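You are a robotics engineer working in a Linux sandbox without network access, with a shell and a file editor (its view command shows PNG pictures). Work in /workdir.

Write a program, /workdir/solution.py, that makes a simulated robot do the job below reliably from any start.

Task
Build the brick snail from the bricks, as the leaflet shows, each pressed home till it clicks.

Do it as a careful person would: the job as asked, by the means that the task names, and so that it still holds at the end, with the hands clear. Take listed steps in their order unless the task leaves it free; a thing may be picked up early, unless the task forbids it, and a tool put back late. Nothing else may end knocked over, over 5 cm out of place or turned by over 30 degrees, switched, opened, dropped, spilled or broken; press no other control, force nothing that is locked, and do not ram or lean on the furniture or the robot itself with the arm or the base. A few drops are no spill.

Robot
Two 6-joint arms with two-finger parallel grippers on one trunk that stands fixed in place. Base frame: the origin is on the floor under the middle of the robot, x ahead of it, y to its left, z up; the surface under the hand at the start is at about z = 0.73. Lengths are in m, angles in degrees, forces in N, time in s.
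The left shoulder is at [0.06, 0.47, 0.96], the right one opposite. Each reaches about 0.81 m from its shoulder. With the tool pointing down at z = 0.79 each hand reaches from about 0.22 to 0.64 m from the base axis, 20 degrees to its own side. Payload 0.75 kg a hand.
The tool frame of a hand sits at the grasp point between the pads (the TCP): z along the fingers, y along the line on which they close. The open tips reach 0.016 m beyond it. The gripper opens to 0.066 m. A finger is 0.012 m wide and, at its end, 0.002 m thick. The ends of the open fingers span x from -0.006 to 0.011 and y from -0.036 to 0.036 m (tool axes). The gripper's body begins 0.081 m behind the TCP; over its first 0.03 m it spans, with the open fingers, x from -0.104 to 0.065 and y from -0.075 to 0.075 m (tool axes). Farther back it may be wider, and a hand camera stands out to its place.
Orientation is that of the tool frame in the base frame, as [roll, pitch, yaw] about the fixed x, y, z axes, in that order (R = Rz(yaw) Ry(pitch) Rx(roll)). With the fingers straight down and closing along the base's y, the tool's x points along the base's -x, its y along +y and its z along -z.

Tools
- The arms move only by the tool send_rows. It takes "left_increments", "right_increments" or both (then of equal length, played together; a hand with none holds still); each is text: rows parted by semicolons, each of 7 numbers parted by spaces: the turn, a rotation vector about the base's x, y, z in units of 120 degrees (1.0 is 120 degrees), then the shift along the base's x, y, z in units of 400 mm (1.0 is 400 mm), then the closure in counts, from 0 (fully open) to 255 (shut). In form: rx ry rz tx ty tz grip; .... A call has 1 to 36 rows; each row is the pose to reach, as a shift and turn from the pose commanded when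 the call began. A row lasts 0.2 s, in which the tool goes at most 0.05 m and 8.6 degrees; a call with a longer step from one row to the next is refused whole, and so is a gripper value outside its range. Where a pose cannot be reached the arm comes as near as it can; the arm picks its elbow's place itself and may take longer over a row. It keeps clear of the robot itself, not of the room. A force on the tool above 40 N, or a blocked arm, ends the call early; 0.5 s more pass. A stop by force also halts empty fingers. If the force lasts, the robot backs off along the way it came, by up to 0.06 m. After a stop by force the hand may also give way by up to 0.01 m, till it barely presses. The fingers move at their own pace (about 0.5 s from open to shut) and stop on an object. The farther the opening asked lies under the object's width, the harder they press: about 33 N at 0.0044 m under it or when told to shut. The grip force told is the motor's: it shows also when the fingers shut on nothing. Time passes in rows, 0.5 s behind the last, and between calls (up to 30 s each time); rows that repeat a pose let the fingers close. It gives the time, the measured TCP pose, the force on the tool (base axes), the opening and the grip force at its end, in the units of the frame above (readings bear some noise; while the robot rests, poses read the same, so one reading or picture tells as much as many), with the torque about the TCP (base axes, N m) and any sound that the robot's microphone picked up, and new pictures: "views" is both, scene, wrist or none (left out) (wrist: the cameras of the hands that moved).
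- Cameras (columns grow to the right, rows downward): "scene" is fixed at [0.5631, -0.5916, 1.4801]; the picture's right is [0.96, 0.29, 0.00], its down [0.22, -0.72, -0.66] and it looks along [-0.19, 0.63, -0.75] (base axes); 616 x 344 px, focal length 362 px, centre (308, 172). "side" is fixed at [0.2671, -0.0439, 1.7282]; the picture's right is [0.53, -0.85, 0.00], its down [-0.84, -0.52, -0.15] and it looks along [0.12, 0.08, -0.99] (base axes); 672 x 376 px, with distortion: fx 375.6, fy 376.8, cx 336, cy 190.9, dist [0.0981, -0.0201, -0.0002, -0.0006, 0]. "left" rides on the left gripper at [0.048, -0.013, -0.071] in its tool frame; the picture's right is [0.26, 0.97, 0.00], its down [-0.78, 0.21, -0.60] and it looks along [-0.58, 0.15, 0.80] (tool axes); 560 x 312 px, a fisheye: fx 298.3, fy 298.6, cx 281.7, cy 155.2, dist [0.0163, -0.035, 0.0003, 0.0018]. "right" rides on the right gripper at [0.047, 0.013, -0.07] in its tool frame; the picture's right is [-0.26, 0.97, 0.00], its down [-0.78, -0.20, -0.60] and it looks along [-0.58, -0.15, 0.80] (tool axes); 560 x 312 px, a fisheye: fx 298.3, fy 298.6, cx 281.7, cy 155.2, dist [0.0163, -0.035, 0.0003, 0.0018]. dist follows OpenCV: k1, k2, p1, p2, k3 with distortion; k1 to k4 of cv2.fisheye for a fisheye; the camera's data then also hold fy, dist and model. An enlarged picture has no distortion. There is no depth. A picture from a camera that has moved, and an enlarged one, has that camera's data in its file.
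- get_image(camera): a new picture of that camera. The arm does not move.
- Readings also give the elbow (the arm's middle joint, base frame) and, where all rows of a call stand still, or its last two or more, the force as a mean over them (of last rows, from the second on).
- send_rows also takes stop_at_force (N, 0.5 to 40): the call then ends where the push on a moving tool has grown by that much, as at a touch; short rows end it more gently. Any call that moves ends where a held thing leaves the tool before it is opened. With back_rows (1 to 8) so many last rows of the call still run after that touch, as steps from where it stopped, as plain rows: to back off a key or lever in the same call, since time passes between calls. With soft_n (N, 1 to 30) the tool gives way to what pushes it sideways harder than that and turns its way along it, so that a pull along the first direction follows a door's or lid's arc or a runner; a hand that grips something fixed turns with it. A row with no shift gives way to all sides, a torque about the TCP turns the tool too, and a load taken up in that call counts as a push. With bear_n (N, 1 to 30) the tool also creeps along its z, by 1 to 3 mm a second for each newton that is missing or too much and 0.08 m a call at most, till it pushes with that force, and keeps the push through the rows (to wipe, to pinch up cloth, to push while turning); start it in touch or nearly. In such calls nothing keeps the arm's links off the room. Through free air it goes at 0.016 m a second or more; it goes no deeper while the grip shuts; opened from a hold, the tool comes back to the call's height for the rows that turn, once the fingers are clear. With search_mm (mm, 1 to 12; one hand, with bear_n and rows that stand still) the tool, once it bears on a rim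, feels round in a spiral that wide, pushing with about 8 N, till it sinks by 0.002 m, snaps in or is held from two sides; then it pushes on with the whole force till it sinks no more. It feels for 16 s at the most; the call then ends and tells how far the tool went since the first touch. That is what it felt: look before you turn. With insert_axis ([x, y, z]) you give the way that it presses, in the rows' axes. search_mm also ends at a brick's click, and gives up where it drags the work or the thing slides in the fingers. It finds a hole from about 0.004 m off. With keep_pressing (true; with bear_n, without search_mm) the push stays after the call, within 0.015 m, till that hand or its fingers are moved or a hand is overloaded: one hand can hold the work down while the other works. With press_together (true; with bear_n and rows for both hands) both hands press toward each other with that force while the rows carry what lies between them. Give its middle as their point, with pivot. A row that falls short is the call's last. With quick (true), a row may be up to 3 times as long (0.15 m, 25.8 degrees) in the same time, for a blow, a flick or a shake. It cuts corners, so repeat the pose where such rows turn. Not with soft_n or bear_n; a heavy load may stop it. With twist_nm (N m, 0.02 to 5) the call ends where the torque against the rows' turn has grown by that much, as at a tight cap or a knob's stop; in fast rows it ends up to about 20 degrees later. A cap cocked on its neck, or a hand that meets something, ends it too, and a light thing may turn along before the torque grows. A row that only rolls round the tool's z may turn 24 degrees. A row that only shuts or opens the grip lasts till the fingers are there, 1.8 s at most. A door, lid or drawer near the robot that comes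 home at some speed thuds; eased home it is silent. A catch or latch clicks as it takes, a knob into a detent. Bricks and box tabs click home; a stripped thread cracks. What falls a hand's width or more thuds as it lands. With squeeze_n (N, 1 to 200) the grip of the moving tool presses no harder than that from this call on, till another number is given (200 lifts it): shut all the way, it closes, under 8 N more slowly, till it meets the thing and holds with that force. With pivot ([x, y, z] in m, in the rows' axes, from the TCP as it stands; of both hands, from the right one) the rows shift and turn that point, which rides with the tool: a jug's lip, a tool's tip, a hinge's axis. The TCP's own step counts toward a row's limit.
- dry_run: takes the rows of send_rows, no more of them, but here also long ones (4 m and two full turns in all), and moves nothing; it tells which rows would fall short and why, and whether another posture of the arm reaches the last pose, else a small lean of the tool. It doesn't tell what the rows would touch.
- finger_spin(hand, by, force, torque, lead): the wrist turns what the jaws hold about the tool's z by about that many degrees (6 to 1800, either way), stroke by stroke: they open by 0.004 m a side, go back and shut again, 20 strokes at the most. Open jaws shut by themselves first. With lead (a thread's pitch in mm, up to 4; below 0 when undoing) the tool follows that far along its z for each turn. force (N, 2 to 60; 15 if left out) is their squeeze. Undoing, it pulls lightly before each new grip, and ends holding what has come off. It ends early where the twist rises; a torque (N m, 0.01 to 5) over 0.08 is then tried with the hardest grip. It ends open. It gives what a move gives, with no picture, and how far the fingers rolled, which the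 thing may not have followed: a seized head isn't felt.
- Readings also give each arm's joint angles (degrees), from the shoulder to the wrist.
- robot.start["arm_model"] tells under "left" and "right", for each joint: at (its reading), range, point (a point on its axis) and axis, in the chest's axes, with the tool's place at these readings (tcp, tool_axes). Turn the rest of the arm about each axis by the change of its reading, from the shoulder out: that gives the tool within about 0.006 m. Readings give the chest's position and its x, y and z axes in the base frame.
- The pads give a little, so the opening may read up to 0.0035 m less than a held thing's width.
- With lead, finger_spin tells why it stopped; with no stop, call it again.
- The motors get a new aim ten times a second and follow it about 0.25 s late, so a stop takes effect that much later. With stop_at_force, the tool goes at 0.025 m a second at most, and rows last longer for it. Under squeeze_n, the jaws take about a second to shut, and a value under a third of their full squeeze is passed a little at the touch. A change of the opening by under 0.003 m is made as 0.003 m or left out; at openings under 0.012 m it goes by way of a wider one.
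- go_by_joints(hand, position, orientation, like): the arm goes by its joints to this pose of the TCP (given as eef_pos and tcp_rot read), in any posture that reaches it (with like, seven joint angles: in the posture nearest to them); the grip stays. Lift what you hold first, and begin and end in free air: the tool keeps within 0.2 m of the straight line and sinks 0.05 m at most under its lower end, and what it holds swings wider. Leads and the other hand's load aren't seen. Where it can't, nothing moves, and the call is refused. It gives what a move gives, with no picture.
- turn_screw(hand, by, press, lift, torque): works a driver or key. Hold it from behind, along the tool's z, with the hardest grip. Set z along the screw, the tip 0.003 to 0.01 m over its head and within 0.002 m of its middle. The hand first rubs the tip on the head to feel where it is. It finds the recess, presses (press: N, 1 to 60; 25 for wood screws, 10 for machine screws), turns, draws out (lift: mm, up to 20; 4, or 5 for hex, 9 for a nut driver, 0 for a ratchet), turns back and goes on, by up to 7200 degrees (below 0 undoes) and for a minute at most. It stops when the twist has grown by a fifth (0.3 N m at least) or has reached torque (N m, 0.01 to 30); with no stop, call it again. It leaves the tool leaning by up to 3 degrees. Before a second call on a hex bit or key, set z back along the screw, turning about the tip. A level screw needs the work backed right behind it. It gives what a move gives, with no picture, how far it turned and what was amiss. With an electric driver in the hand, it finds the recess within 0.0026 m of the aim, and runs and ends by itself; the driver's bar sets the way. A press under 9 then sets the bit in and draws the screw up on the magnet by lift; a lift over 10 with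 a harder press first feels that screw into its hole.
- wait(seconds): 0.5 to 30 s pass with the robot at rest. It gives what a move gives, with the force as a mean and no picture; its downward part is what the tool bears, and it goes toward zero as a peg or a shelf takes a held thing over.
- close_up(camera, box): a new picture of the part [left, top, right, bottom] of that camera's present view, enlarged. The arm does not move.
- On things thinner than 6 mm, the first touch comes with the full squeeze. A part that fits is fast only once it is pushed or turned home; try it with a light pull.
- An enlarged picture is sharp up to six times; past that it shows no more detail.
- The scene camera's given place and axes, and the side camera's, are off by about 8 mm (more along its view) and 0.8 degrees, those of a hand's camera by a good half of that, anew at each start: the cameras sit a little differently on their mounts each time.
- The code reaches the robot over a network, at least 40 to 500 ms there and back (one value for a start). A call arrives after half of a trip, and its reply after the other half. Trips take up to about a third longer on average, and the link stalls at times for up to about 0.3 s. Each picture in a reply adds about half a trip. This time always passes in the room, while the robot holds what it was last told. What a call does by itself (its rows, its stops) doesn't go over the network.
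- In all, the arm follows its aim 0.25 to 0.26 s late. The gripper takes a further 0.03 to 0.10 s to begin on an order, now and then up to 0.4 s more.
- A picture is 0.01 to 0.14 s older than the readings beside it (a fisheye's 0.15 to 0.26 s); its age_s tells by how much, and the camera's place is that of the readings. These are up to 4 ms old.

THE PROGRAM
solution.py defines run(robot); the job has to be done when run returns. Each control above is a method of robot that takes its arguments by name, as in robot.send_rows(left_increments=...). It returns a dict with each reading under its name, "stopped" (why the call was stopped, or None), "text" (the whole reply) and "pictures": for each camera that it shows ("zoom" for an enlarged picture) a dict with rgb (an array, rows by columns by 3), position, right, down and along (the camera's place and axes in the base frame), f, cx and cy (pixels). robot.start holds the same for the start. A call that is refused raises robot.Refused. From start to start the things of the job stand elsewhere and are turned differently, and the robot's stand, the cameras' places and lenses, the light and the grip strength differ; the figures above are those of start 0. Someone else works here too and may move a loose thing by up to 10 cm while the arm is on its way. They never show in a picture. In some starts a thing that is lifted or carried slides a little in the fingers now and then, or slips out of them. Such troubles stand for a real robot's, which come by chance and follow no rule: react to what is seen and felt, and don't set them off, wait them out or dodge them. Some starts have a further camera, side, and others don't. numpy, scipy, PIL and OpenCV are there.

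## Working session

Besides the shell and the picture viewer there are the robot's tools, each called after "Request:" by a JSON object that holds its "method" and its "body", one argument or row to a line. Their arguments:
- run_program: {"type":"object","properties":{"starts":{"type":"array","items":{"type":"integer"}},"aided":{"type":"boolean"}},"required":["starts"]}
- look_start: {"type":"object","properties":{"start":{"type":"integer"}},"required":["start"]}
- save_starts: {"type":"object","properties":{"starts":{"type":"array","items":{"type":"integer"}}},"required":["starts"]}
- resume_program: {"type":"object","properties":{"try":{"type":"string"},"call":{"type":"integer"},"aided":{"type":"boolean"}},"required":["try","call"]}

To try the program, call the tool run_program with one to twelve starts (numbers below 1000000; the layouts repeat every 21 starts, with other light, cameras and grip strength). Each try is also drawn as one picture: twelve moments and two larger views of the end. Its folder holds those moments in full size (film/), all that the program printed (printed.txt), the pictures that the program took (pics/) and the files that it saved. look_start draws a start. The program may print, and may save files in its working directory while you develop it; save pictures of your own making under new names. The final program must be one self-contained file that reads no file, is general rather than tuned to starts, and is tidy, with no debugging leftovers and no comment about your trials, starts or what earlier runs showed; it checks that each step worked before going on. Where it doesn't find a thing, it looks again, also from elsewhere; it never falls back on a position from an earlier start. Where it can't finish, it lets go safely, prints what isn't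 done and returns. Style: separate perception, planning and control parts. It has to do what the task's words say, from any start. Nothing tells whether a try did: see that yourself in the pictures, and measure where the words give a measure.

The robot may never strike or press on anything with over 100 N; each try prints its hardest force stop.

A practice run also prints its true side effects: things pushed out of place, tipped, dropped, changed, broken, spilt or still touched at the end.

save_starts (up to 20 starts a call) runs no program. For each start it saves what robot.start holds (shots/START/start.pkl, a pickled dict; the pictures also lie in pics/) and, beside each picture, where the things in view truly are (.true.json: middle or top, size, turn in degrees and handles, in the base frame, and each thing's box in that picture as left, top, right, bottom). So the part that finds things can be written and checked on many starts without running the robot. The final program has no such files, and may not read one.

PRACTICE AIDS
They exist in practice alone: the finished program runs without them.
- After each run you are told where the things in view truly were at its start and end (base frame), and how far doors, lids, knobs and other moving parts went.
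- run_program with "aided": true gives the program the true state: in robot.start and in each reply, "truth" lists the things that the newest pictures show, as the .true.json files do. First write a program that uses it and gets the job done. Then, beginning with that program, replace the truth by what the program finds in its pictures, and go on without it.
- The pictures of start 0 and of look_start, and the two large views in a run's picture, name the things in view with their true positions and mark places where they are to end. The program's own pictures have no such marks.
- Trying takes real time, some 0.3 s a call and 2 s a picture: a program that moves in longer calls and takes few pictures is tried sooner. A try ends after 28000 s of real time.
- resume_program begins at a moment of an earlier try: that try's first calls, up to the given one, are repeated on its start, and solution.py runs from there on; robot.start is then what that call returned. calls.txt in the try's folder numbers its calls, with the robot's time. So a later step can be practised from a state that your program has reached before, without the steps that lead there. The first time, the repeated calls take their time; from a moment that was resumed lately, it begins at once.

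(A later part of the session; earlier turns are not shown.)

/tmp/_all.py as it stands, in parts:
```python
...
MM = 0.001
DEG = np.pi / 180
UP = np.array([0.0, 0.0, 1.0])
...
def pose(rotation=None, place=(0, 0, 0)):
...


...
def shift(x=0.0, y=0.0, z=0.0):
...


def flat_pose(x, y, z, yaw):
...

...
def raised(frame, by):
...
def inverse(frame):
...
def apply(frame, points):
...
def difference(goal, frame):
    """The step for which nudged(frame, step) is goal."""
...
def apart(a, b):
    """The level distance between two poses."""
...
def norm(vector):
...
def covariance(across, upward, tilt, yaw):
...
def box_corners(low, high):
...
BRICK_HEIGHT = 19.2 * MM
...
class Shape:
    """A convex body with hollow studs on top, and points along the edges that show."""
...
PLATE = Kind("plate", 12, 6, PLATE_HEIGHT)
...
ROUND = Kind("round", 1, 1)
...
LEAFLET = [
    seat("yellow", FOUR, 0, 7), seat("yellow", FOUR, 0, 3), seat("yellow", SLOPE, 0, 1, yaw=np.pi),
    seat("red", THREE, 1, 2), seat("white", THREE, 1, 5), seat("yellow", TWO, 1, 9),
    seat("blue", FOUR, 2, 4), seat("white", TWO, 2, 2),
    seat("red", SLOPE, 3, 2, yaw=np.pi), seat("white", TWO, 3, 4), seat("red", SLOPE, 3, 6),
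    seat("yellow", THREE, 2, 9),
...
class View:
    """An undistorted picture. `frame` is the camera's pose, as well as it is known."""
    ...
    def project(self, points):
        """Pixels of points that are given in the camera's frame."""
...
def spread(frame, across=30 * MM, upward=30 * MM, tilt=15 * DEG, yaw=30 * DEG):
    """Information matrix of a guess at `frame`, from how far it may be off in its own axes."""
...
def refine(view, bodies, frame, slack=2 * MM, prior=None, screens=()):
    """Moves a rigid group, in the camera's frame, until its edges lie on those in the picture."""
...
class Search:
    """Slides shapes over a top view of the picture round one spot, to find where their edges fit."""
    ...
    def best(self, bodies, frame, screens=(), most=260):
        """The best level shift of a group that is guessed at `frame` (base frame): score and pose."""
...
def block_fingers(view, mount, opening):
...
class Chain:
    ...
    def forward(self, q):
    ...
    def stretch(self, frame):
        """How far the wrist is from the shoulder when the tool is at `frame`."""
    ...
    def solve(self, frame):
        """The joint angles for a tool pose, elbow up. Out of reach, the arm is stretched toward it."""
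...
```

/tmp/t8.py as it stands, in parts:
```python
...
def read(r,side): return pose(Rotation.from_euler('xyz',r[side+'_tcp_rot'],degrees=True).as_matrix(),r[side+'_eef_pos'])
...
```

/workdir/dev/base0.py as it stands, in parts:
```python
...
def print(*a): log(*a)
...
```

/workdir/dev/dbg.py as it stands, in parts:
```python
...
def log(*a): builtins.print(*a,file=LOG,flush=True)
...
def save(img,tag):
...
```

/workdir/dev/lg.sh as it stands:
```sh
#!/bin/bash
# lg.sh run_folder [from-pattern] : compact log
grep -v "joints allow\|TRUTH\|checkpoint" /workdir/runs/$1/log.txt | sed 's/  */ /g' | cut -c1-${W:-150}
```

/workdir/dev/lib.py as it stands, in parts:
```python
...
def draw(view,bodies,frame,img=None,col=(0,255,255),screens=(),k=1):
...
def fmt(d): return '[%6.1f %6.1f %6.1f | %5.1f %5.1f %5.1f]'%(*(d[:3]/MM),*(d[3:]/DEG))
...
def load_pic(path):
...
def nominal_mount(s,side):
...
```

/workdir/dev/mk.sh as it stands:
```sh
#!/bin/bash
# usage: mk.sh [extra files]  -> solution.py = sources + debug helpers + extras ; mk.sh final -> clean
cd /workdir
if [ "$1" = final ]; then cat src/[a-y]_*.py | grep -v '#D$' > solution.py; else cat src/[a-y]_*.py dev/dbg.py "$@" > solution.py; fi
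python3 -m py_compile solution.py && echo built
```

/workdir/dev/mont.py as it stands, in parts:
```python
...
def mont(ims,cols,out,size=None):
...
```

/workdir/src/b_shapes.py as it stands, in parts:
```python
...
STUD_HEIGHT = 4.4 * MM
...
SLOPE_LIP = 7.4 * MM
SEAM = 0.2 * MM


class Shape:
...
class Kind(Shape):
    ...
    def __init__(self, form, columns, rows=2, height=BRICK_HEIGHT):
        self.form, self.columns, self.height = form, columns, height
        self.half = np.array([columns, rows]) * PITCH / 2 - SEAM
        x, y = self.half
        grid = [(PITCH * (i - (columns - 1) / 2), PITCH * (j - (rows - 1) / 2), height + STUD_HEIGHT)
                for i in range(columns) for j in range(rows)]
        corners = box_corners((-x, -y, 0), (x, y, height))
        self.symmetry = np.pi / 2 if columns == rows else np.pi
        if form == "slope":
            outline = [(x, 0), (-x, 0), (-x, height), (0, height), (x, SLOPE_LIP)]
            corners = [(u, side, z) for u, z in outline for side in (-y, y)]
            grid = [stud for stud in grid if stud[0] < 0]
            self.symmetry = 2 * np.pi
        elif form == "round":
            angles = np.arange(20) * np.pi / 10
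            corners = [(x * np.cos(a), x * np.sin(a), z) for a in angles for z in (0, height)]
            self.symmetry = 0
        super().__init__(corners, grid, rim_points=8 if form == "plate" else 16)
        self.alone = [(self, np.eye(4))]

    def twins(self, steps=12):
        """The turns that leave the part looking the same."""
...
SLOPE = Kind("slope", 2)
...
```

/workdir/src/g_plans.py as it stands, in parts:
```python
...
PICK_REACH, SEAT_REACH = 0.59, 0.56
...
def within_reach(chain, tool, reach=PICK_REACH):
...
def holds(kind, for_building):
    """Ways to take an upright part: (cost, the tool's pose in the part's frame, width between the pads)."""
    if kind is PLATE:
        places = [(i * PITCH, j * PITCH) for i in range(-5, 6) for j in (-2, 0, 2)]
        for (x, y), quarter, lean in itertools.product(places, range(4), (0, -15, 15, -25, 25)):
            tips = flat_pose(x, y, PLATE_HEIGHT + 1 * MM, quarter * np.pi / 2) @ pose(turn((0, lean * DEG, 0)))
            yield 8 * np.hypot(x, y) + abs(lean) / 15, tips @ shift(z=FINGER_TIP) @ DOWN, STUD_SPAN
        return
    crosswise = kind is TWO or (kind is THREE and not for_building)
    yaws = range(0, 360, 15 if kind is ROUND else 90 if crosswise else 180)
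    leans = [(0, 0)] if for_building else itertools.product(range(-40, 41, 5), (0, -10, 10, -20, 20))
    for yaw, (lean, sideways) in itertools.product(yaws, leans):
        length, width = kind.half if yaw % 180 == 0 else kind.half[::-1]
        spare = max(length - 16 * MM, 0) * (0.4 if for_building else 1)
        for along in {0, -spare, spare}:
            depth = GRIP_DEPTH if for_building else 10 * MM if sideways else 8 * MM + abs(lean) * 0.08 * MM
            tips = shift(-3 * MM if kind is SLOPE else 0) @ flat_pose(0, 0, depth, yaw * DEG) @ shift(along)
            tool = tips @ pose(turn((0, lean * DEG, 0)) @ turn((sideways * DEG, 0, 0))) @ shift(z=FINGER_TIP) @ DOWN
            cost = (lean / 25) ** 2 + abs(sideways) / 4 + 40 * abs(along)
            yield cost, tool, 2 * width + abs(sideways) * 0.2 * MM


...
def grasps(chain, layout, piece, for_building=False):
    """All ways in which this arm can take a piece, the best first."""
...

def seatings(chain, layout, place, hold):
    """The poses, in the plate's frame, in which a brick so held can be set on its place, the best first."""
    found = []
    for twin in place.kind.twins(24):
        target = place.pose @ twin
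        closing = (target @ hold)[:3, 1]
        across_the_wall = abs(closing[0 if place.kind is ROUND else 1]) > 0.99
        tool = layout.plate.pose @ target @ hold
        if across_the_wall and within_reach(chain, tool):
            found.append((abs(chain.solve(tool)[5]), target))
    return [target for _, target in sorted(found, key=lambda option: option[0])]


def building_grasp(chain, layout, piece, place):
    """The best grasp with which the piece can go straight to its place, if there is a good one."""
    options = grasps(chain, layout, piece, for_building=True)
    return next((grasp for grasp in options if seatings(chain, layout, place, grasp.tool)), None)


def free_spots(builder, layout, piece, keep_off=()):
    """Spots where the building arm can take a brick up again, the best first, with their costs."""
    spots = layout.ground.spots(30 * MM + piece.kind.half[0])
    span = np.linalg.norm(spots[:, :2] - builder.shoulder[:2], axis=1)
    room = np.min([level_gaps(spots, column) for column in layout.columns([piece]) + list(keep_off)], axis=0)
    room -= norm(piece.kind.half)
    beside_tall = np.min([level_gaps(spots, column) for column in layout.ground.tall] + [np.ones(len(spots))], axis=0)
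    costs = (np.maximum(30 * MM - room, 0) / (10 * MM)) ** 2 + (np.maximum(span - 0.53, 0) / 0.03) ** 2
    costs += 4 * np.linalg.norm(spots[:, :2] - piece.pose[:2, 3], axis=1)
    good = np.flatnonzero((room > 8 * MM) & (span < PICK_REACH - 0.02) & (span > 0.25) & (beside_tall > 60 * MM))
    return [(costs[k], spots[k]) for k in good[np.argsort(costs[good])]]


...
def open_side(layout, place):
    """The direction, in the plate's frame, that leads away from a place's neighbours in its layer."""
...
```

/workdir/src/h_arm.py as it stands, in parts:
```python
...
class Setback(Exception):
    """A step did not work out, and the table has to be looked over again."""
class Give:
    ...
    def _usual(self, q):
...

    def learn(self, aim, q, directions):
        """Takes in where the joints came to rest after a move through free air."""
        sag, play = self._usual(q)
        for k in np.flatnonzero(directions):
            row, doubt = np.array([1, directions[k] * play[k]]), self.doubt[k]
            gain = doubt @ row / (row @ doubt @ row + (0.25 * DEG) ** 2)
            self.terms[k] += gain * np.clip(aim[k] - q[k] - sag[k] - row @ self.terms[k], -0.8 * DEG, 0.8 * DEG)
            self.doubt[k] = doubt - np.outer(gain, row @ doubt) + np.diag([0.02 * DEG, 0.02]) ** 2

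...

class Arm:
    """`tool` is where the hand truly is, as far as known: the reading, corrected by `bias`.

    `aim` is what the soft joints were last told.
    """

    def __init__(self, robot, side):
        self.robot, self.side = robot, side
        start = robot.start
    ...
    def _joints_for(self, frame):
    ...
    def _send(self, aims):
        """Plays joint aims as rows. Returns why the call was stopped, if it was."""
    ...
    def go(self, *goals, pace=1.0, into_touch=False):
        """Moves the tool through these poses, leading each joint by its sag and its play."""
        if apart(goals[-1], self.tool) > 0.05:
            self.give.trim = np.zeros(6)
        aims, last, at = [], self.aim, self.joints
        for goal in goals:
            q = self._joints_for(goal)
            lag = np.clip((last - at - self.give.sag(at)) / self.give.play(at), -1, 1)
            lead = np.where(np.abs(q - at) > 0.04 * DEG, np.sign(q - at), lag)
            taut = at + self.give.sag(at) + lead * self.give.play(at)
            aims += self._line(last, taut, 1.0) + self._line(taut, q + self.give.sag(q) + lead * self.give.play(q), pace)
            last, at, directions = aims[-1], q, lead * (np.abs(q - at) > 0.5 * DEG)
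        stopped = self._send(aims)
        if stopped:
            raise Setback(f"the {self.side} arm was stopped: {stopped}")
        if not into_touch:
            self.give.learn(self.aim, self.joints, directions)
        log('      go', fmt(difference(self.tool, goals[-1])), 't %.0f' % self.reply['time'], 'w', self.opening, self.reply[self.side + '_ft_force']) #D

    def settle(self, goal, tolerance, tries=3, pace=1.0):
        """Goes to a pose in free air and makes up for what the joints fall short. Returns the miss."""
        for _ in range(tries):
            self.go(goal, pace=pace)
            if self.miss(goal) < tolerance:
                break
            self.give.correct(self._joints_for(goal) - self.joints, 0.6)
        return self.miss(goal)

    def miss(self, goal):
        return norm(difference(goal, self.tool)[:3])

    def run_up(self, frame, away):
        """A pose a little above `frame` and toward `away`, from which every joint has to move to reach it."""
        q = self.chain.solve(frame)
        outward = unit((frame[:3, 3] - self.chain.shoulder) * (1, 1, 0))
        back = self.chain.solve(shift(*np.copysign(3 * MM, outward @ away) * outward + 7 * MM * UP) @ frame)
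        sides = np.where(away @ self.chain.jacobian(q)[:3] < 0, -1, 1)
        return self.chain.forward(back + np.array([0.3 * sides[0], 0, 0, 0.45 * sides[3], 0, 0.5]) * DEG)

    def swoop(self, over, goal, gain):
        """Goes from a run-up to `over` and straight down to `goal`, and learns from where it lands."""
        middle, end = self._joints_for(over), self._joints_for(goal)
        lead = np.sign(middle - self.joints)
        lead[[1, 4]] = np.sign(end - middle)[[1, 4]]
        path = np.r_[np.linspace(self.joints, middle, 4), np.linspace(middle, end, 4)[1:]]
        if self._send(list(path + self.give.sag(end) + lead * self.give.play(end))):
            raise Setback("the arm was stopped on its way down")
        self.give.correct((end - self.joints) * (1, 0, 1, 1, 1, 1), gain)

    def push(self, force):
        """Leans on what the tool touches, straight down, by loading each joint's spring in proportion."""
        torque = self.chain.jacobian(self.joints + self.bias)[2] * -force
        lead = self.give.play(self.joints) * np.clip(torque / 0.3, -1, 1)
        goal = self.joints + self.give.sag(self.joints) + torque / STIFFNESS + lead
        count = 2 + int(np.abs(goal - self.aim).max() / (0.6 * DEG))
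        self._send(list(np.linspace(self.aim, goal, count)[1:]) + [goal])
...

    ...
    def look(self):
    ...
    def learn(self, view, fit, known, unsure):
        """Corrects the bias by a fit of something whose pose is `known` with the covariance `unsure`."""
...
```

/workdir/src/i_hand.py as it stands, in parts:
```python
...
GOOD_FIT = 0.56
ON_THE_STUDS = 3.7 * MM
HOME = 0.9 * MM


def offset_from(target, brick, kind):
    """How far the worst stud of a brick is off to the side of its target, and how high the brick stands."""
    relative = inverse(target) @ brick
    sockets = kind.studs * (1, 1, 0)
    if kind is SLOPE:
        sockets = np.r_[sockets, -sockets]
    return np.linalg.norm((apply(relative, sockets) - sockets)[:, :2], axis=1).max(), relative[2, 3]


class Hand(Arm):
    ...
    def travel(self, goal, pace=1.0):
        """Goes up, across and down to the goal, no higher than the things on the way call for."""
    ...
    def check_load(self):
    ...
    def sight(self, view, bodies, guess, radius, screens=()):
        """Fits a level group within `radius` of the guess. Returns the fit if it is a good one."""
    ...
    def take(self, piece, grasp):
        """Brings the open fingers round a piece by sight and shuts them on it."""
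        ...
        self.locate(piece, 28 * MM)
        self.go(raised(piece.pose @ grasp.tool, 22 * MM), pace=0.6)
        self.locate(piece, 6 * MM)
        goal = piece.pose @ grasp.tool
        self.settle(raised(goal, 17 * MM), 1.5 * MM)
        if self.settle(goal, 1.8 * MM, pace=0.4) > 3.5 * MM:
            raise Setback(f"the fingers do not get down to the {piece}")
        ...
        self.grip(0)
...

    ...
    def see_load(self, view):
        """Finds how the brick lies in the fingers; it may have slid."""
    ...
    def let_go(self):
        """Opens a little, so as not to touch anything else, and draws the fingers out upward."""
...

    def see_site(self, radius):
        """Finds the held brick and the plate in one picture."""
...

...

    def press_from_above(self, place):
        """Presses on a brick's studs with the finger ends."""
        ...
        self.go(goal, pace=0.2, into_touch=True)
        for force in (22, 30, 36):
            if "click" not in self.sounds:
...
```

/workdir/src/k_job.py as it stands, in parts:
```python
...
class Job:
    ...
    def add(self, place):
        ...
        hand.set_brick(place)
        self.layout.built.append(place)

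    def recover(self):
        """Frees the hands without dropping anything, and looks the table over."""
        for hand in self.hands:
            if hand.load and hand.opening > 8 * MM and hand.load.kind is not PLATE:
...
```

View /tmp/m.png

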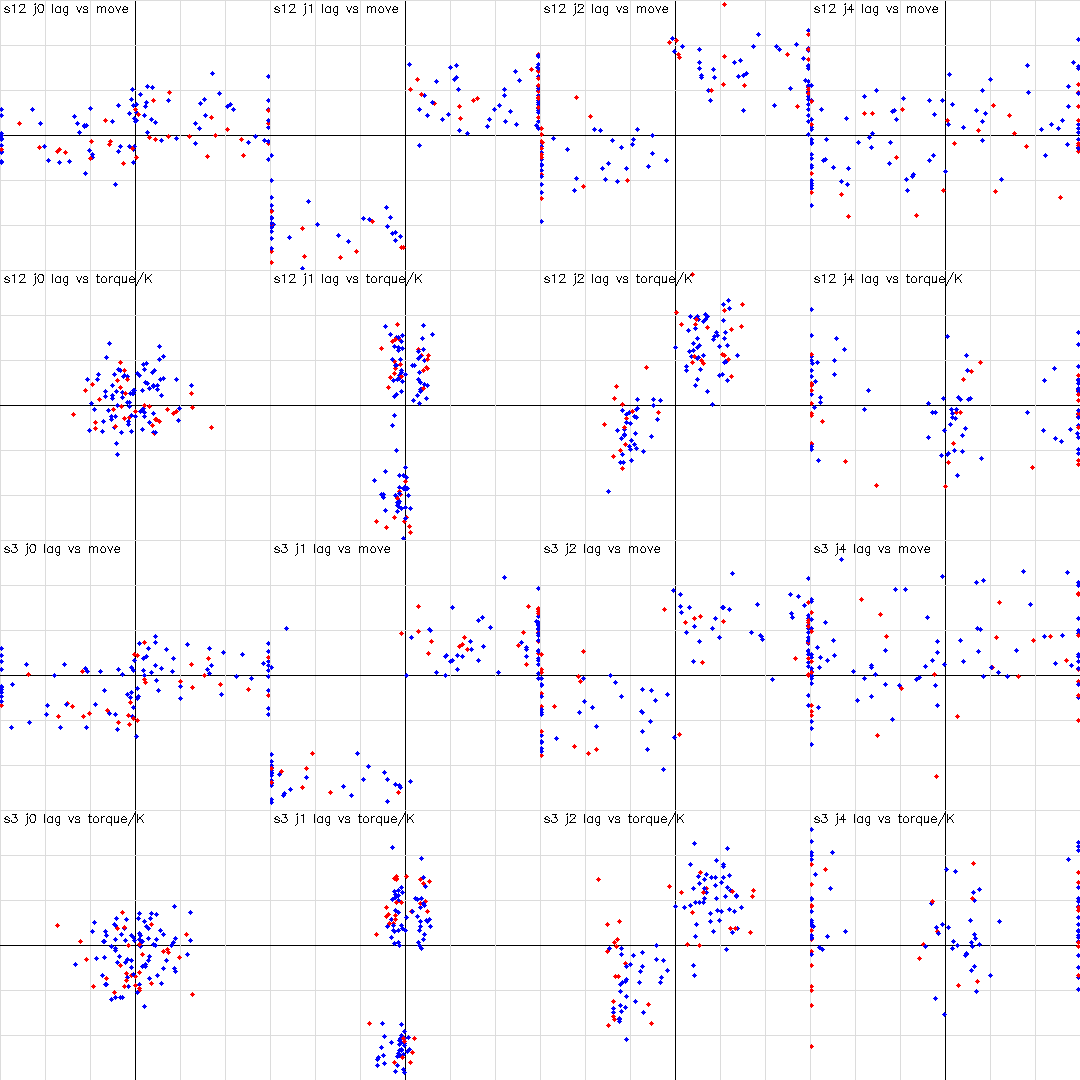

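```bash
cd /workdir && ls runs/020_start12/pics | grep png | tail -8 | tr '\n' ' '; cat > /tmp/r1.py <<'E'
exec(open('/workdir/dev/lib.py').read())
fs=sorted(glob.glob('/workdir/runs/020_start12/pics/*_zoom.png'))
f=fs[-3];v=View(load_pic(f));print(f)
model=PLATE.alone+[(LEAFLET[k].kind,LEAFLET[k].pose) for k in(0,5,11)]
m0=nominal_mount(12,'left');mount=m0@shift(*(inverse(m0)[:3,:3]@np.array([-6.9,-.13,5.0])*MM));block_fingers(v,mount,.0146)
g=flat_pose(.395,.128,.73,115*DEG);best=None
for dz in(-.012,-.006,0,.006,.012):
  S=Search(v,(.395,.128,.74+dz),.05,.13,.8*MM)
  for y in(-4,-2,0,2,4):
    sc,p=S.best(model,raised(g,dz)@flat_pose(0,0,0,y*DEG))
    fit=refine(v,model,refine(v,model,inverse(v.frame)@p,4*MM).pose,1*MM)
    if not best or fit.score>best.score: best=fit
print(best.score)
P=best.pose@LEAFLET[12].pose
c=v.project(apply(P,UP*.012)).astype(int);k=7
a=cv2.resize(v.rgb[...,::-1],None,fx=k,fy=k,interpolation=cv2.INTER_CUBIC)
b=(np.clip(a/255.*3,0,1)**.7*255).astype(np.uint8)
im=draw(v,ROUND.alone,P,b.copy(),k=k)
crop=lambda i:i[(c[1]-50)*k:(c[1]+50)*k,(c[0]-40)*k:(c[0]+40)*k]
mont([crop(b),crop(im)],2,'/tmp/m.png')
fit=refine(v,ROUND.alone,P,1*MM);print(fmt(difference(inverse(P)@fit.pose,np.eye(4))),fit.score)
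pickle.dump((f,P,mount),open('/tmp/r1.pkl','wb'))
E
python3 /tmp/r1.py
```

```text
218_zoom.png 220_zoom.png 222_zoom.png 224_zoom.png 225_side.png 229_side.png 232_zoom.png 234_zoom.png /workdir/runs/020_start12/pics/224_zoom.png
0.734623060059123
[   0.5   -0.6   -1.2 |   0.6  -0.8   0.9] 0.5854521067617197
```

View /tmp/m.png

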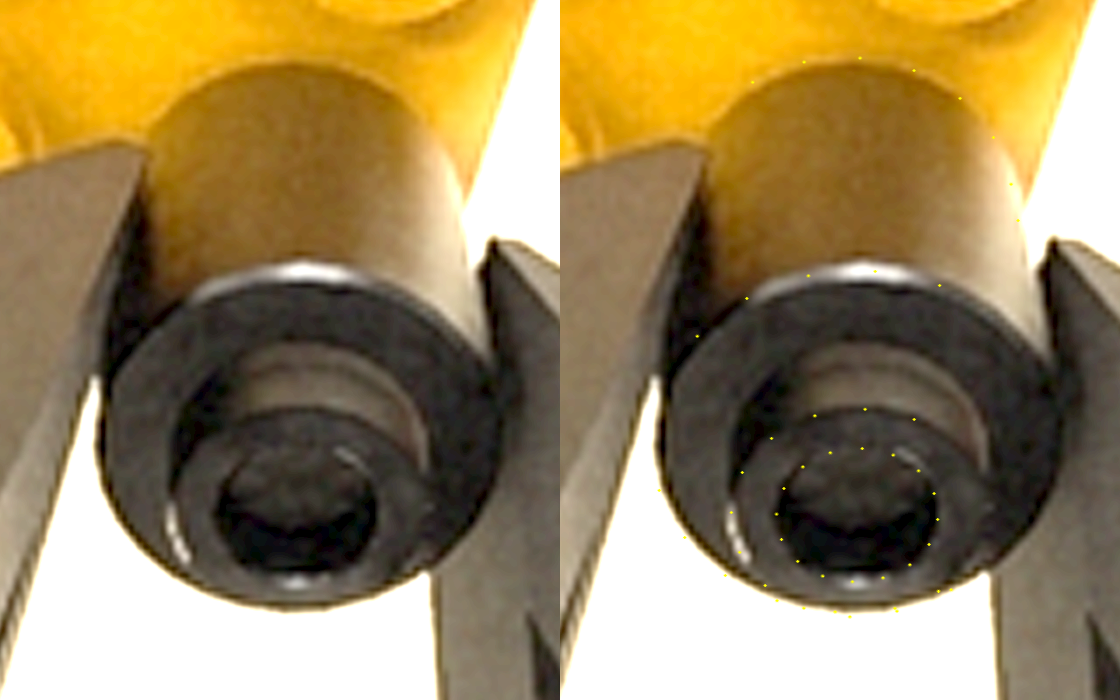

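```bash
cd /workdir && grep -B4 "SET .*slope" runs/017_start8/log.txt | grep "REL\|pic"; cat > /tmp/r2.py <<'E'
exec(open('/workdir/dev/lib.py').read())
f,P,mount=pickle.load(open('/tmp/r1.pkl','rb'))
v=View(load_pic(f));block_fingers(v,mount,.0146)
for b,bz in((0,0),(.1,0),(.15,0),(.2,0),(.1,.1),(.15,.15),(.2,.2)):
    x=7.8*MM-b*MM;angles=np.arange(20)*np.pi/10
    S=Shape([(x*np.cos(a),x*np.sin(a),z) for a in angles for z in(bz*MM,BRICK_HEIGHT-bz*MM)],ROUND.studs,rim_points=16)
    out=[]
    for yaw in(0,.1,.2):
        Q=P@flat_pose(0,0,0,yaw)
        fit=refine(v,[(S,np.eye(4))],Q,1*MM,(Q,spread(Q,3*MM,3*MM,3*DEG,3*DEG)));out.append(fmt(difference(inverse(Q)@fit.pose,np.eye(4)))+' %.2f'%fit.score)
    print(b,bz,*out[:2])
E
python3 /tmp/r2.py
```

```text
      pic 26 site
    REL [  -0.0   -0.1    0.0 | -0.3   0.0   0.1]
      pic 77 site
    REL [  -0.3   -1.2    3.3 |  0.3  -0.5   0.3]
      pic 98 site
    REL [  -0.2   -0.0    0.1 | -0.1   0.7   0.1]
0 0 [   0.5   -0.5   -1.0 |   0.6  -0.7   0.0] 0.58 [   0.5   -0.5   -1.0 |   0.3  -0.9   0.0] 0.59
0.1 0 [   0.3   -0.1   -0.2 |   0.1  -0.7   0.1] 0.57 [   0.4   -0.2   -0.4 |   0.2  -1.0   0.0] 0.58
0.15 0 [   0.3    0.0    0.0 |   0.1  -0.8   0.1] 0.57 [   0.4   -0.0   -0.1 |   0.2  -1.0   0.0] 0.58
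0.2 0 [   0.3    0.2    0.3 |  -0.0  -0.8   0.1] 0.57 [   0.4    0.1    0.2 |   0.1  -1.1   0.0] 0.57
0.1 0.1 [   0.3   -0.1   -0.2 |   0.3  -0.7   0.1] 0.57 [   0.4   -0.1   -0.3 |   0.3  -0.9   0.0] 0.58
0.15 0.15 [   0.3    0.1    0.2 |   0.3  -0.7   0.1] 0.57 [   0.4    0.1    0.1 |   0.3  -0.9   0.0] 0.57
0.2 0.2 [   0.2    0.3    0.6 |   0.2  -0.7   0.1] 0.56 [   0.3    0.3    0.5 |   0.4  -1.0   0.0] 0.56
```

```bash
cd /workdir && python3 - <<'E'
p='src/b_shapes.py';s=open(p).read()
s=s.replace('''            corners = [(x * np.cos(a), x * np.sin(a), z) for a in angles for z in (0, height)]''','''            corners = [((x - BEVEL) * np.cos(a), (x - BEVEL) * np.sin(a), z) for a in angles for z in (0, height)]''')
s=s.replace('''SEAM = 0.2 * MM
''','''SEAM = 0.2 * MM
BEVEL = 0.15 * MM
''')
s=s.replace('''        corners = box_corners((-x, -y, 0), (x, y, height))
''','''        self.sockets = np.array(grid) * (1, 1, 0)
        corners = box_corners((-x, -y, 0), (x, y, height))
''')
s+='''

def footing(place):
    """The middle of the studs that a brick of the leaflet stands on, in the plate's frame."""
    studs = np.concatenate([PLATE.studs] + [apply(other.pose, other.kind.studs) for other in LEAFLET])
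    sockets = apply(place.pose, place.kind.sockets)
    filled = np.linalg.norm(sockets[:, None] + UP * STUD_HEIGHT - studs, axis=2).min(1) < 1 * MM
    return sockets[filled].mean(0)
'''
open(p,'w').write(s)

p='src/g_plans.py';s=open(p).read()
s=s.replace('''        spare = max(length - 16 * MM, 0) * (0.4 if for_building else 1)
''','''        spare = min(max(length - 16 * MM, 0), 6 * MM if for_building else np.inf)
''')
a=s.index('def seatings');b=s.index('def free_spots')
s=s[:a]+'''def seatings(chain, layout, place, hold):
    """The poses, in the plate's frame, in which a brick so held can be set on its place, with costs, the best first."""
    found = []
    for twin in place.kind.twins(24):
        target = place.pose @ twin
        closing = (target @ hold)[:3, 1]
        across_the_wall = abs(closing[0 if place.kind is ROUND else 1]) > 0.99
        tool = layout.plate.pose @ target @ hold
        if across_the_wall and within_reach(chain, tool):
            found.append((abs(chain.solve(tool)[5]) / 8 + 100 * apart(target @ hold, shift(*footing(place))), target))
    return sorted(found, key=lambda option: option[0])


def building_grasp(chain, layout, piece, place):
    """The best grasp with which the piece can go straight to its place, if there is a good one."""
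    options = [grasp._replace(cost=grasp.cost + cost) for grasp in grasps(chain, layout, piece, for_building=True)
               for cost, _ in seatings(chain, layout, place, grasp.tool)]
    return min(options, key=lambda grasp: grasp.cost, default=None)


'''+s[b:]
open(p,'w').write(s)

p='src/h_arm.py';s=open(p).read()
a=s.index('    def learn(self, aim');b=s.index('class Arm:')
s=s[:a]+'''    def learn(self, aim, q, travel):
        """Takes in where the joints came to rest after they have moved by `travel` through free air."""
        if self.chain.stretch(self.chain.forward(q)) > SEAT_REACH:
            return
        sag, play = self._usual(q)
        for k in np.flatnonzero((np.abs(travel) > 0.5 * DEG) & (np.abs(travel) < 15 * DEG)):
            row, doubt = np.array([1, np.sign(travel[k]) * play[k]]), self.doubt[k]
            gain = doubt @ row / (row @ doubt @ row + (0.25 * DEG) ** 2)
            self.terms[k] += gain * np.clip(aim[k] - q[k] - sag[k] - row @ self.terms[k], -0.8 * DEG, 0.8 * DEG)
            self.doubt[k] = doubt - np.outer(gain, row @ doubt) + np.diag([0.02 * DEG, 0.02]) ** 2

    def correct(self, shortfall, gain):
        trim = self.trim + gain * shortfall
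        self.trim = trim * min(1, 0.7 * DEG / (np.abs(trim).max() + 1e-9))


'''+s[b:]
s=s.replace("last, at, directions = aims[-1], q, lead * (np.abs(q - at) > 0.5 * DEG)","last, at, travel = aims[-1], q, q - at")
s=s.replace("self.give.learn(self.aim, self.joints, directions)","self.give.learn(self.aim, self.joints, travel)")
a=s.index('    def settle(');b=s.index('    def miss(')
s=s[:a]+'''    def settle(self, goal, tolerance, pace=1.0):
        """Comes down to a pose in free air, again if the joints fall short. Returns the miss."""
        for tries in range(3):
            self.go(*[raised(goal, 7 * MM)][:tries], goal, pace=pace)
            if self.miss(goal) < tolerance:
                break
            self.give.correct(self._joints_for(goal) - self.joints, 0.6)
        return self.miss(goal)

'''+s[b:]
s=s.replace("np.copysign(3 * MM, outward @ away)","np.copysign(5 * MM, outward @ away)")
a=s.index('    def swoop(');b=s.index('    def push(')
s=s[:a]+'''    def swoop(self, over, goal, touch, gain):
        """Goes from a run-up to `over` and straight down toward `goal`; learns from where it lands.

        The tool is expected to be held up at the pose `touch` or under it.
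        """
        middle, end = self._joints_for(over), self._joints_for(goal)
        lead = np.sign(middle - self.joints)
        lead[[1, 4]] = np.sign(end - middle)[[1, 4]]
        path = np.r_[np.linspace(self.joints, middle, 4), np.linspace(middle, end, 4)[1:]]
        if self._send(list(path + self.give.sag(end) + lead * self.give.play(end))):
            raise Setback("the arm was stopped on its way down")
        wanted = raised(touch, min(self.tool[2, 3] - touch[2, 3], 0))
        self.give.correct(self._joints_for(wanted) - self.joints, gain)

'''+s[b:]
open(p,'w').write(s)

p='src/i_hand.py';s=open(p).read()
s=s.replace('''ON_THE_STUDS = 3.7 * MM
HOME = 0.9 * MM
''','''HOVER, RESTING, HOME = 6.5 * MM, 4.2 * MM, 1.2 * MM
''')
s=s.replace('''    sockets = kind.studs * (1, 1, 0)
    if kind is SLOPE:
        sockets = np.r_[sockets, -sockets]
    return np.linalg.norm((apply(relative, sockets) - sockets)[:, :2], axis=1).max(), relative[2, 3]''','''    return np.linalg.norm((apply(relative, kind.sockets) - kind.sockets)[:, :2], axis=1).max(), relative[2, 3]''')
s=s.replace("self.settle(raised(goal, 17 * MM), 1.5 * MM)","self.settle(raised(goal, 17 * MM), 2 * MM)").replace("self.settle(goal, 1.8 * MM, pace=0.4)","self.settle(goal, 2.2 * MM, pace=0.4)")
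s=s.replace("self.go(raised(piece.pose @ grasp.tool, 22 * MM), pace=0.6)","self.go(raised(piece.pose @ grasp.tool, 24 * MM), pace=0.6)")
a=s.index('    def see_site(');b=s.index('    def press_from_above')
s=s[:a]+'''    def see_site(self, *radii):
        """Finds the held brick and the plate in one picture."""
        self.check_load()
        view, plate = self.look(), self.layout.plate
        held = self.see_load(view)
        screens = [(self.load.kind, held.pose)]
        fits = (self.sight(view, self.layout.model(), plate.pose, radius, screens) for radius in radii)
        fit = next(filter(None, fits), None)
        if not fit:
            raise Setback("the plate is not where it was seen")
        save(draw(view, self.load.kind.alone, held.pose, draw(view, self.layout.model(), fit.pose, screens=screens), (255, 0, 255)), 'site') #D
        self.learn(view, fit, plate.pose, covariance(8 * MM, 0.3 * MM, 0.05 * DEG, 1.5 * DEG))
        plate.pose = view.frame @ fit.pose

    def offset(self, target):
        log('    REL', fmt(difference(inverse(self.layout.plate.pose) @ self.tool @ self.held, target))) #D
        return offset_from(self.layout.plate.pose @ target, self.tool @ self.held, self.load.kind)

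    def press_home(self, target):
        """Presses on the brick where it has landed. Returns whether it is on its studs.

        A round brick stands on the overhang, which bears only a few newtons, so the force rises in small steps.
        """
        gentle = self.load.kind is ROUND
        for force in np.arange(2, 12, 1.5) if gentle else [min(1.1 * self.squeeze, 30)]:
            if not (gentle and "click" in self.sounds):
                self.push(force)
            if force > 4 or "click" in self.sounds:
                self.see_site(6 * MM, 28 * MM)
                sideways, height = self.offset(target)
                if "click" in self.sounds or sideways > 0.7 * MM or height > RESTING - 0.6 * MM:
                    break
        if not gentle:
            self.push(0)
        return sideways < (1.2 if "click" in self.sounds else 0.6) * MM and height < RESTING - 0.6 * MM

    def set_brick(self, place):
        """Sets the held brick on its studs, trying until it finds them, and presses it home."""
        layout = self.layout
        targets = seatings(self.chain, layout, place, inverse(self.held))
        if not targets:
            raise Setback(f"the {self.load} cannot be set as it is held")
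        target, away = targets[0][1], layout.plate.pose[:3, :3] @ open_side(layout, place)

        def tool_at(height):
            return layout.plate.pose @ raised(target, height) @ inverse(self.held)

        self.travel(raised(self.run_up(tool_at(HOVER), away), 27 * MM))
        self.see_site(28 * MM)
        lift = []
        for attempt in range(30):
            self.sounds = ""
            self.go(*lift, self.run_up(tool_at(HOVER), away), pace=0.4)
            self.see_site(6 * MM, 28 * MM)
            self.swoop(tool_at(HOVER), tool_at(2.2 * MM), tool_at(RESTING), max(0.6 - 0.1 * attempt, 0.35))
            sideways, height = self.offset(target)
            if (sideways < 1.6 * MM or height < RESTING - 0.6 * MM) and self.press_home(target):
                log('  SET', place, 'attempts', attempt + 1, self.sounds) #D
                self.let_go()
                return
            lift = [raised(self.tool, 7 * MM)]
        raise Setback(f"the {self.load} does not find its studs")

'''+s[b:]
s=s.replace('for force in (22, 30, 36):','for force in (18, 24, 28):')
open(p,'w').write(s)
p='src/k_job.py';s=open(p).read()
s=s.replace('''        self.layout.built.append(place)
''','''        self.layout.built.append(place)
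        if "click" not in hand.sounds:
            hand.press_from_above(place)
            log('  TOP', hand.sounds) #D
''')
open(p,'w').write(s)
E
cat >> dev/aid.py <<'E'
_run=run if 'run' in globals() else None
def run(robot):
    _run(robot)
    for cam in('side','scene'):
        log('END',[(t['name'],t['centre'],t.get('tilt')) for t in robot.get_image(camera=cam)['truth'] if t.get('tilt')])
E
dev/mk.sh dev/aid.py
```

```text
built
```

Request:
{"method": "run_program", "body": {
  "starts": [3,12,13,9],
  "aided": true
}}

```text
start 3: the program ran to its end; ended at 179 s after 103 calls; force stops 0; side effects: none; picture: runs/022_start3/film.png
truly, at the start (base frame, m): green base plate middle [0.522, 0.095, 0.735], turned -103.0 degrees; yellow two-by-two sloped brick middle [0.446, -0.209, 0.742], turned 150.0 degrees; yellow two-by-four brick middle [0.305, 0.237, 0.742], turned -2.0 degrees; yellow two-by-four brick middle [0.288, -0.066, 0.742], turned -57.0 degrees; red two-by-three brick middle [0.312, 0.176, 0.742], turned -71.0 degrees; white two-by-three brick middle [0.261, -0.212, 0.742], turned 31.0 degrees; yellow two-by-two brick middle [0.612, 0.256, 0.742], turned -157.0 degrees; white two-by-two brick middle [0.443, 0.289, 0.742], turned 110.0 degrees; blue two-by-four brick middle [0.364, -0.168, 0.742], turned -161.0 degrees; red two-by-two sloped brick middle [0.507, -0.285, 0.742], turned 68.0 degrees; white two-by-two brick middle [0.404, -0.066, 0.742], turned -26.0 degrees; red two-by-two sloped brick middle [0.309, 0.293, 0.742], turned -166.0 degrees; yellow two-by-three brick middle [0.4, 0.073, 0.742], turned -169.0 degrees; black round brick middle [0.361, 0.01, 0.742], turned -18.0 degrees; black round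 brick middle [0.26, 0.317, 0.742], turned 56.0 degrees; sticker middle [0.431, 0.475, 0.805], turned -90.0 degrees
truly, at the end (base frame, m): green base plate middle [0.45, 0.094, 0.735], turned -117.0 degrees; yellow two-by-two sloped brick middle [0.446, -0.209, 0.742], turned 150.0 degrees; yellow two-by-four brick middle [0.375, 0.243, 0.742], turned -40.0 degrees; yellow two-by-four brick middle [0.288, -0.066, 0.742], turned -57.0 degrees; red two-by-three brick middle [0.312, 0.176, 0.742], turned -71.0 degrees; white two-by-three brick middle [0.261, -0.212, 0.742], turned 31.0 degrees; yellow two-by-two brick middle [0.612, 0.256, 0.742], turned -157.0 degrees; white two-by-two brick middle [0.443, 0.289, 0.742], turned 110.0 degrees; blue two-by-four brick middle [0.364, -0.168, 0.742], turned -161.0 degrees; red two-by-two sloped brick middle [0.507, -0.285, 0.742], turned 68.0 degrees; white two-by-two brick middle [0.404, -0.066, 0.742], turned -26.0 degrees; red two-by-two sloped brick middle [0.309, 0.293, 0.742], turned -166.0 degrees; yellow two-by-three brick middle [0.317, 0.075, 0.742], turned -160.0 degrees; black round brick middle [0.361, 0.01, 0.742], turned -18.0 degrees; black round brick middle [0.26, 0.317, 0.742], turned 56.0 degrees; sticker middle [0.431, 0.475, 0.805], turned -90.0 degrees
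truly, parts that move: gift box right front ear turns from 90 (shut) to 0 (open) degrees: -0 at the start, -0 to -0 on the way, -0 at the end
Not finished: the yellow 2x4 brick could not be set

start 12: the program ran to its end; ended at 174 s after 108 calls; force stops 0; side effects: none; picture: runs/022_start12/film.png
truly, at the start (base frame, m): green base plate middle [0.401, 0.106, 0.735], turned -69.0 degrees; yellow two-by-two sloped brick middle [0.336, -0.122, 0.742], turned 124.0 degrees; yellow two-by-four brick middle [0.363, 0.335, 0.742], turned 91.0 degrees; yellow two-by-four brick middle [0.324, -0.196, 0.742], turned -109.0 degrees; red two-by-three brick middle [0.264, 0.286, 0.742], turned -26.0 degrees; white two-by-three brick middle [0.647, -0.234, 0.742], turned -59.0 degrees; yellow two-by-two brick middle [0.281, 0.355, 0.742], turned -135.0 degrees; white two-by-two brick middle [0.543, 0.056, 0.742], turned 102.0 degrees; blue two-by-four brick middle [0.513, -0.14, 0.742], turned 126.0 degrees; red two-by-two sloped brick middle [0.531, -0.237, 0.742], turned -58.0 degrees; white two-by-two brick middle [0.27, -0.273, 0.742], turned -70.0 degrees; red two-by-two sloped brick middle [0.276, 0.12, 0.742], turned -75.0 degrees; yellow two-by-three brick middle [0.511, 0.27, 0.742], turned 22.0 degrees; black round brick middle [0.575, 0.186, 0.742], turned 137.0 degrees; black round brick middle [0.426, 0.322, 0.742], turned 4.0 degrees; sticker middle [0.431, 0.475, 0.805], turned -90.0 degrees
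truly, at the end (base frame, m): green base plate middle [0.398, 0.108, 0.735], turned -69.0 degrees; yellow two-by-two sloped brick middle [0.336, -0.122, 0.742], turned 124.0 degrees; yellow two-by-four brick middle [0.381, 0.153, 0.748], turned 111.0 degrees; yellow two-by-four brick middle [0.276, -0.09, 0.742], turned -82.0 degrees; red two-by-three brick middle [0.264, 0.286, 0.742], turned -26.0 degrees; white two-by-three brick middle [0.647, -0.234, 0.742], turned -59.0 degrees; yellow two-by-two brick middle [0.281, 0.355, 0.742], turned -135.0 degrees; white two-by-two brick middle [0.543, 0.056, 0.742], turned 102.0 degrees; blue two-by-four brick middle [0.513, -0.14, 0.742], turned 126.0 degrees; red two-by-two sloped brick middle [0.531, -0.237, 0.742], turned -58.0 degrees; white two-by-two brick middle [0.27, -0.273, 0.742], turned -70.0 degrees; red two-by-two sloped brick middle [0.276, 0.12, 0.742], turned -75.0 degrees; yellow two-by-three brick middle [0.511, 0.27, 0.742], turned 22.0 degrees; black round brick middle [0.575, 0.186, 0.742], turned 137.0 degrees; black round brick middle [0.426, 0.322, 0.742], turned 4.0 degrees; sticker middle [0.431, 0.475, 0.805], turned -90.0 degrees
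truly, parts that move: gift box right front ear turns from 90 (shut) to 0 (open) degrees: -0 at the start, -0 to -0 on the way, -0 at the end
Not finished: the yellow 2x4 brick could not be set

start 13: the program ran to its end; ended at 1076 s after 708 calls; force stops 0; side effects: none; picture: runs/022_start13/film.png
truly, at the start (base frame, m): green base plate middle [0.399, -0.145, 0.735], turned -93.0 degrees; yellow two-by-two sloped brick middle [0.264, -0.388, 0.742], turned -143.0 degrees; yellow two-by-four brick middle [0.274, -0.081, 0.742], turned 0.0 degrees; yellow two-by-four brick middle [0.539, -0.142, 0.742], turned 9.0 degrees; red two-by-three brick middle [0.56, 0.038, 0.742], turned 8.0 degrees; white two-by-three brick middle [0.281, -0.311, 0.742], turned 68.0 degrees; yellow two-by-two brick middle [0.403, 0.11, 0.742], turned 152.0 degrees; white two-by-two brick middle [0.291, 0.021, 0.742], turned -76.0 degrees; blue two-by-four brick middle [0.468, -0.311, 0.742], turned 155.0 degrees; red two-by-two sloped brick middle [0.307, -0.21, 0.742], turned -134.0 degrees; white two-by-two brick middle [0.324, -0.434, 0.742], turned -74.0 degrees; red two-by-two sloped brick middle [0.38, 0.247, 0.742], turned -12.0 degrees; yellow two-by-three brick middle [0.432, 0.005, 0.742], turned 28.0 degrees; black round brick middle [0.55, 0.13, 0.742], turned 123.0 degrees; black round brick middle [0.307, 0.11, 0.742], turned 18.0 degrees; sticker middle [0.431, 0.325, 0.805], turned -90.0 degrees
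truly, at the end (base frame, m): green base plate middle [0.389, -0.157, 0.735], turned -92.0 degrees; yellow two-by-two sloped brick middle [0.391, -0.093, 0.748], turned 88.0 degrees; yellow two-by-four brick middle [0.388, -0.205, 0.748], turned 88.0 degrees; yellow two-by-four brick middle [0.389, -0.141, 0.748], turned 88.0 degrees; red two-by-three brick middle [0.39, -0.117, 0.767], turned 88.0 degrees; white two-by-three brick middle [0.389, -0.165, 0.767], turned 88.0 degrees; yellow two-by-two brick middle [0.387, -0.225, 0.771], turned 178.0 degrees; white two-by-two brick middle [0.389, -0.141, 0.806], turned -91.0 degrees; blue two-by-four brick middle [0.389, -0.157, 0.786], turned -91.0 degrees; red two-by-two sloped brick middle [0.39, -0.109, 0.806], turned 89.0 degrees; white two-by-two brick middle [0.39, -0.109, 0.786], turned -2.0 degrees; red two-by-two sloped brick middle [0.388, -0.173, 0.806], turned -91.0 degrees; yellow two-by-three brick middle [0.386, -0.238, 0.788], turned 89.0 degrees; black round brick middle [0.335, -0.015, 0.742], turned 102.0 degrees; black round brick middle [0.307, 0.11, 0.742], turned 18.0 degrees; sticker middle [0.431, 0.325, 0.805], turned -90.0 degrees
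truly, parts that move: gift box front wall turns from 90 (shut) to 0 (open) degrees: 0 at the start, 0 to 0 on the way, 0 at the end
Not finished: the black round could not be set

start 9: the program ran to its end; ended at 231 s after 162 calls; force stops 0; side effects: none; picture: runs/022_start9/film.png
truly, at the start (base frame, m): green base plate middle [0.491, 0.038, 0.735], turned 164.0 degrees; yellow two-by-two sloped brick middle [0.328, 0.11, 0.742], turned -66.0 degrees; yellow two-by-four brick middle [0.406, 0.21, 0.742], turned -171.0 degrees; yellow two-by-four brick middle [0.56, -0.16, 0.742], turned -83.0 degrees; red two-by-three brick middle [0.446, -0.164, 0.742], turned 129.0 degrees; white two-by-three brick middle [0.329, -0.237, 0.742], turned 76.0 degrees; yellow two-by-two brick middle [0.39, 0.348, 0.742], turned 86.0 degrees; white two-by-two brick middle [0.316, 0.285, 0.742], turned 132.0 degrees; blue two-by-four brick middle [0.446, -0.332, 0.742], turned 7.0 degrees; red two-by-two sloped brick middle [0.373, -0.096, 0.742], turned -90.0 degrees; white two-by-two brick middle [0.569, -0.277, 0.742], turned -33.0 degrees; red two-by-two sloped brick middle [0.578, 0.162, 0.742], turned -3.0 degrees; yellow two-by-three brick middle [0.332, 0.205, 0.742], turned -179.0 degrees; black round brick middle [0.625, 0.3, 0.742], turned 143.0 degrees; black round brick middle [0.324, 0.043, 0.742], turned -162.0 degrees; sticker middle [0.481, 0.425, 0.805], turned -90.0 degrees
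truly, at the end (base frame, m): green base plate middle [0.408, 0.132, 0.735], turned 178.0 degrees; yellow two-by-two sloped brick middle [0.482, 0.24, 0.742], turned -19.0 degrees; yellow two-by-four brick middle [0.36, 0.133, 0.748], turned 178.0 degrees; yellow two-by-four brick middle [0.39, 0.015, 0.742], turned -120.0 degrees; red two-by-three brick middle [0.446, -0.164, 0.742], turned 129.0 degrees; white two-by-three brick middle [0.329, -0.237, 0.742], turned 76.0 degrees; yellow two-by-two brick middle [0.39, 0.348, 0.742], turned 86.0 degrees; white two-by-two brick middle [0.316, 0.285, 0.742], turned 132.0 degrees; blue two-by-four brick middle [0.446, -0.332, 0.742], turned 7.0 degrees; red two-by-two sloped brick middle [0.373, -0.096, 0.742], turned -90.0 degrees; white two-by-two brick middle [0.569, -0.277, 0.742], turned -33.0 degrees; red two-by-two sloped brick middle [0.578, 0.162, 0.742], turned -3.0 degrees; yellow two-by-three brick middle [0.332, 0.205, 0.742], turned -179.0 degrees; black round brick middle [0.625, 0.3, 0.742], turned 143.0 degrees; black round brick middle [0.324, 0.043, 0.742], turned -162.0 degrees; sticker middle [0.481, 0.425, 0.805], turned -90.0 degrees
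truly, parts that move: gift box right front ear turns from 90 (shut) to 0 (open) degrees: -0 at the start, -0 to -0 on the way, -0 at the end; gift box front wall turns from 90 (shut) to 0 (open) degrees: 0 at the start, 0 to 0 on the way, 0 at the end
Not finished: the yellow 2x4 brick could not be set
```

```bash
cd /workdir; for s in 3 12 9; do echo "--- $s"; dev/lg.sh 022_start$s | grep "SETB\|SET \|mount\|RELAY\|PICK\|=====\|SOUND\|TEXT" | head -30; done; dev/lg.sh 022_start12 | grep -B14 -m1 SETBACK
```

```text
--- 3
===== yellow 2x4 brick
 mount 0.6385714932357778 [ 0.049 -0.012 -0.081]
RELAY yellow 2x3 brick [0.4 0.073] left 0.06 0.0636 lean [0. 0.]
SETBACK the fingers do not get down to the yellow 2x3 brick
RELAY yellow 2x3 brick [0.4 0.073] left 0.06 0.0636 lean [0. 0.]
SETBACK the fingers do not get down to the yellow 2x3 brick
RELAY yellow 2x3 brick [0.4 0.073] left 0.06 0.0636 lean [0. 0.]
PICK yellow 2x4 brick [0.305 0.237] 0.72 0.041600000000000005
SETBACK the plate is not where it was seen
--- 12
===== yellow 2x4 brick
 mount 0.6479551519168391 [ 0.041 -0.013 -0.066]
PICK yellow 2x4 brick [0.363 0.335] 0.20 0.0476
 SOUND heard: click
 SET yellow 2x4 brick attempts 3 heard: click
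===== yellow 2x4 brick
 mount 0.6077436797469916 [ 0.043 0.009 -0.076]
RELAY yellow 2x4 brick [ 0.325 -0.189] right 0.05 0.0476 lean [-0. 0.]
PICK yellow 2x4 brick [0.306 0.006] 0.08 0.0476
SETBACK the yellow 2x4 brick is not where it was seen
RELAY yellow 2x4 brick [ 0.276 -0.09 ] right 0.08 0.0476 lean [-0. 0.]
SETBACK the fingers do not get down to the yellow 2x4 brick
RELAY yellow 2x4 brick [ 0.276 -0.09 ] right 0.08 0.0476 lean [-0. 0.]
SETBACK the fingers do not get down to the yellow 2x4 brick
--- 9
===== yellow 2x4 brick
 mount 0.6282450818111704 [ 0.039 -0.011 -0.068]
RELAY yellow 2x2 slope [0.328 0.11 ] left 0.03 0.0476 lean [0. 0.]
PICK yellow 2x4 brick [0.401 0.213] 0.20 0.0476
 SOUND heard: click
 SET yellow 2x4 brick attempts 5 heard: click
===== yellow 2x4 brick
 mount 0.6260929990803931 [ 0.045 0.012 -0.072]
RELAY yellow 2x4 brick [ 0.56 -0.16] right 0.67 0.0476 lean [-0.174 0. ]
PICK yellow 2x4 brick [0.397 0.018] 0.35 0.0476
SETBACK the fingers do not get down to the yellow 2x4 brick
PICK yellow 2x4 brick [0.39 0.015] 0.33 0.0476
SETBACK the fingers do not get down to the yellow 2x4 brick
PICK yellow 2x4 brick [0.39 0.015] 0.33 0.0476
SETBACK the fingers do not get down to the yellow 2x4 brick
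 go [ -3.6 -0.3 1.5 | 0.0 0.2 0.4] t 86 w 0.031 [-0.9, -0.7, 2.3]
 held 0.62 n335 [ 0.0 -0.1 -0.1 | 0.3 0.0 0.0]
 go [ 0.7 5.5 5.4 | 0.7 -0.4 0.2] t 88 w 0.031 [-3.8, -7.0, 6.6]
 go [ 2.4 5.4 4.2 | 0.9 -0.4 0.1] t 91 w 0.04 [1.0, 3.3, -2.8]
 go [ 2.0 0.4 1.7 | -0.1 -0.5 -0.1] t 96 w 0.04 [3.7, 0.8, 0.3]
PICK yellow 2x4 brick [0.306 0.006] 0.08 0.0476
 go [ -0.6 -4.6 3.7 | -0.7 -0.4 -0.6] t 100 w 0.0477 [-3.4, 7.5, 1.0]
 sight brick 4 rise 0 0.82 0.92 n394 [ 4.9 -9.3 -2.1 | -0.0 -0.6 0.4]
 pic 12 locate
 go [ 0.6 -3.4 3.3 | -0.5 -0.2 -0.1] t 102 w 0.0477 [-2.6, 7.1, 0.9]
 sight brick 4 rise 0 0.04 0.02 n354 [ -9.2 -7.2 -1.9 | 0.3 0.1 2.1]
 sight brick 4 rise 0.006 0.04 0.04 n355 [ -10.8 -0.5 7.2 | -0.2 -0.1 -1.2]
 sight brick 4 rise -0.006 0.03 0.02 n354 [ -10.4 -5.9 -6.7 | 0.1 0.0 1.2]
 pic 13 lost
SETBACK the yellow 2x4 brick is not where it was seen
```

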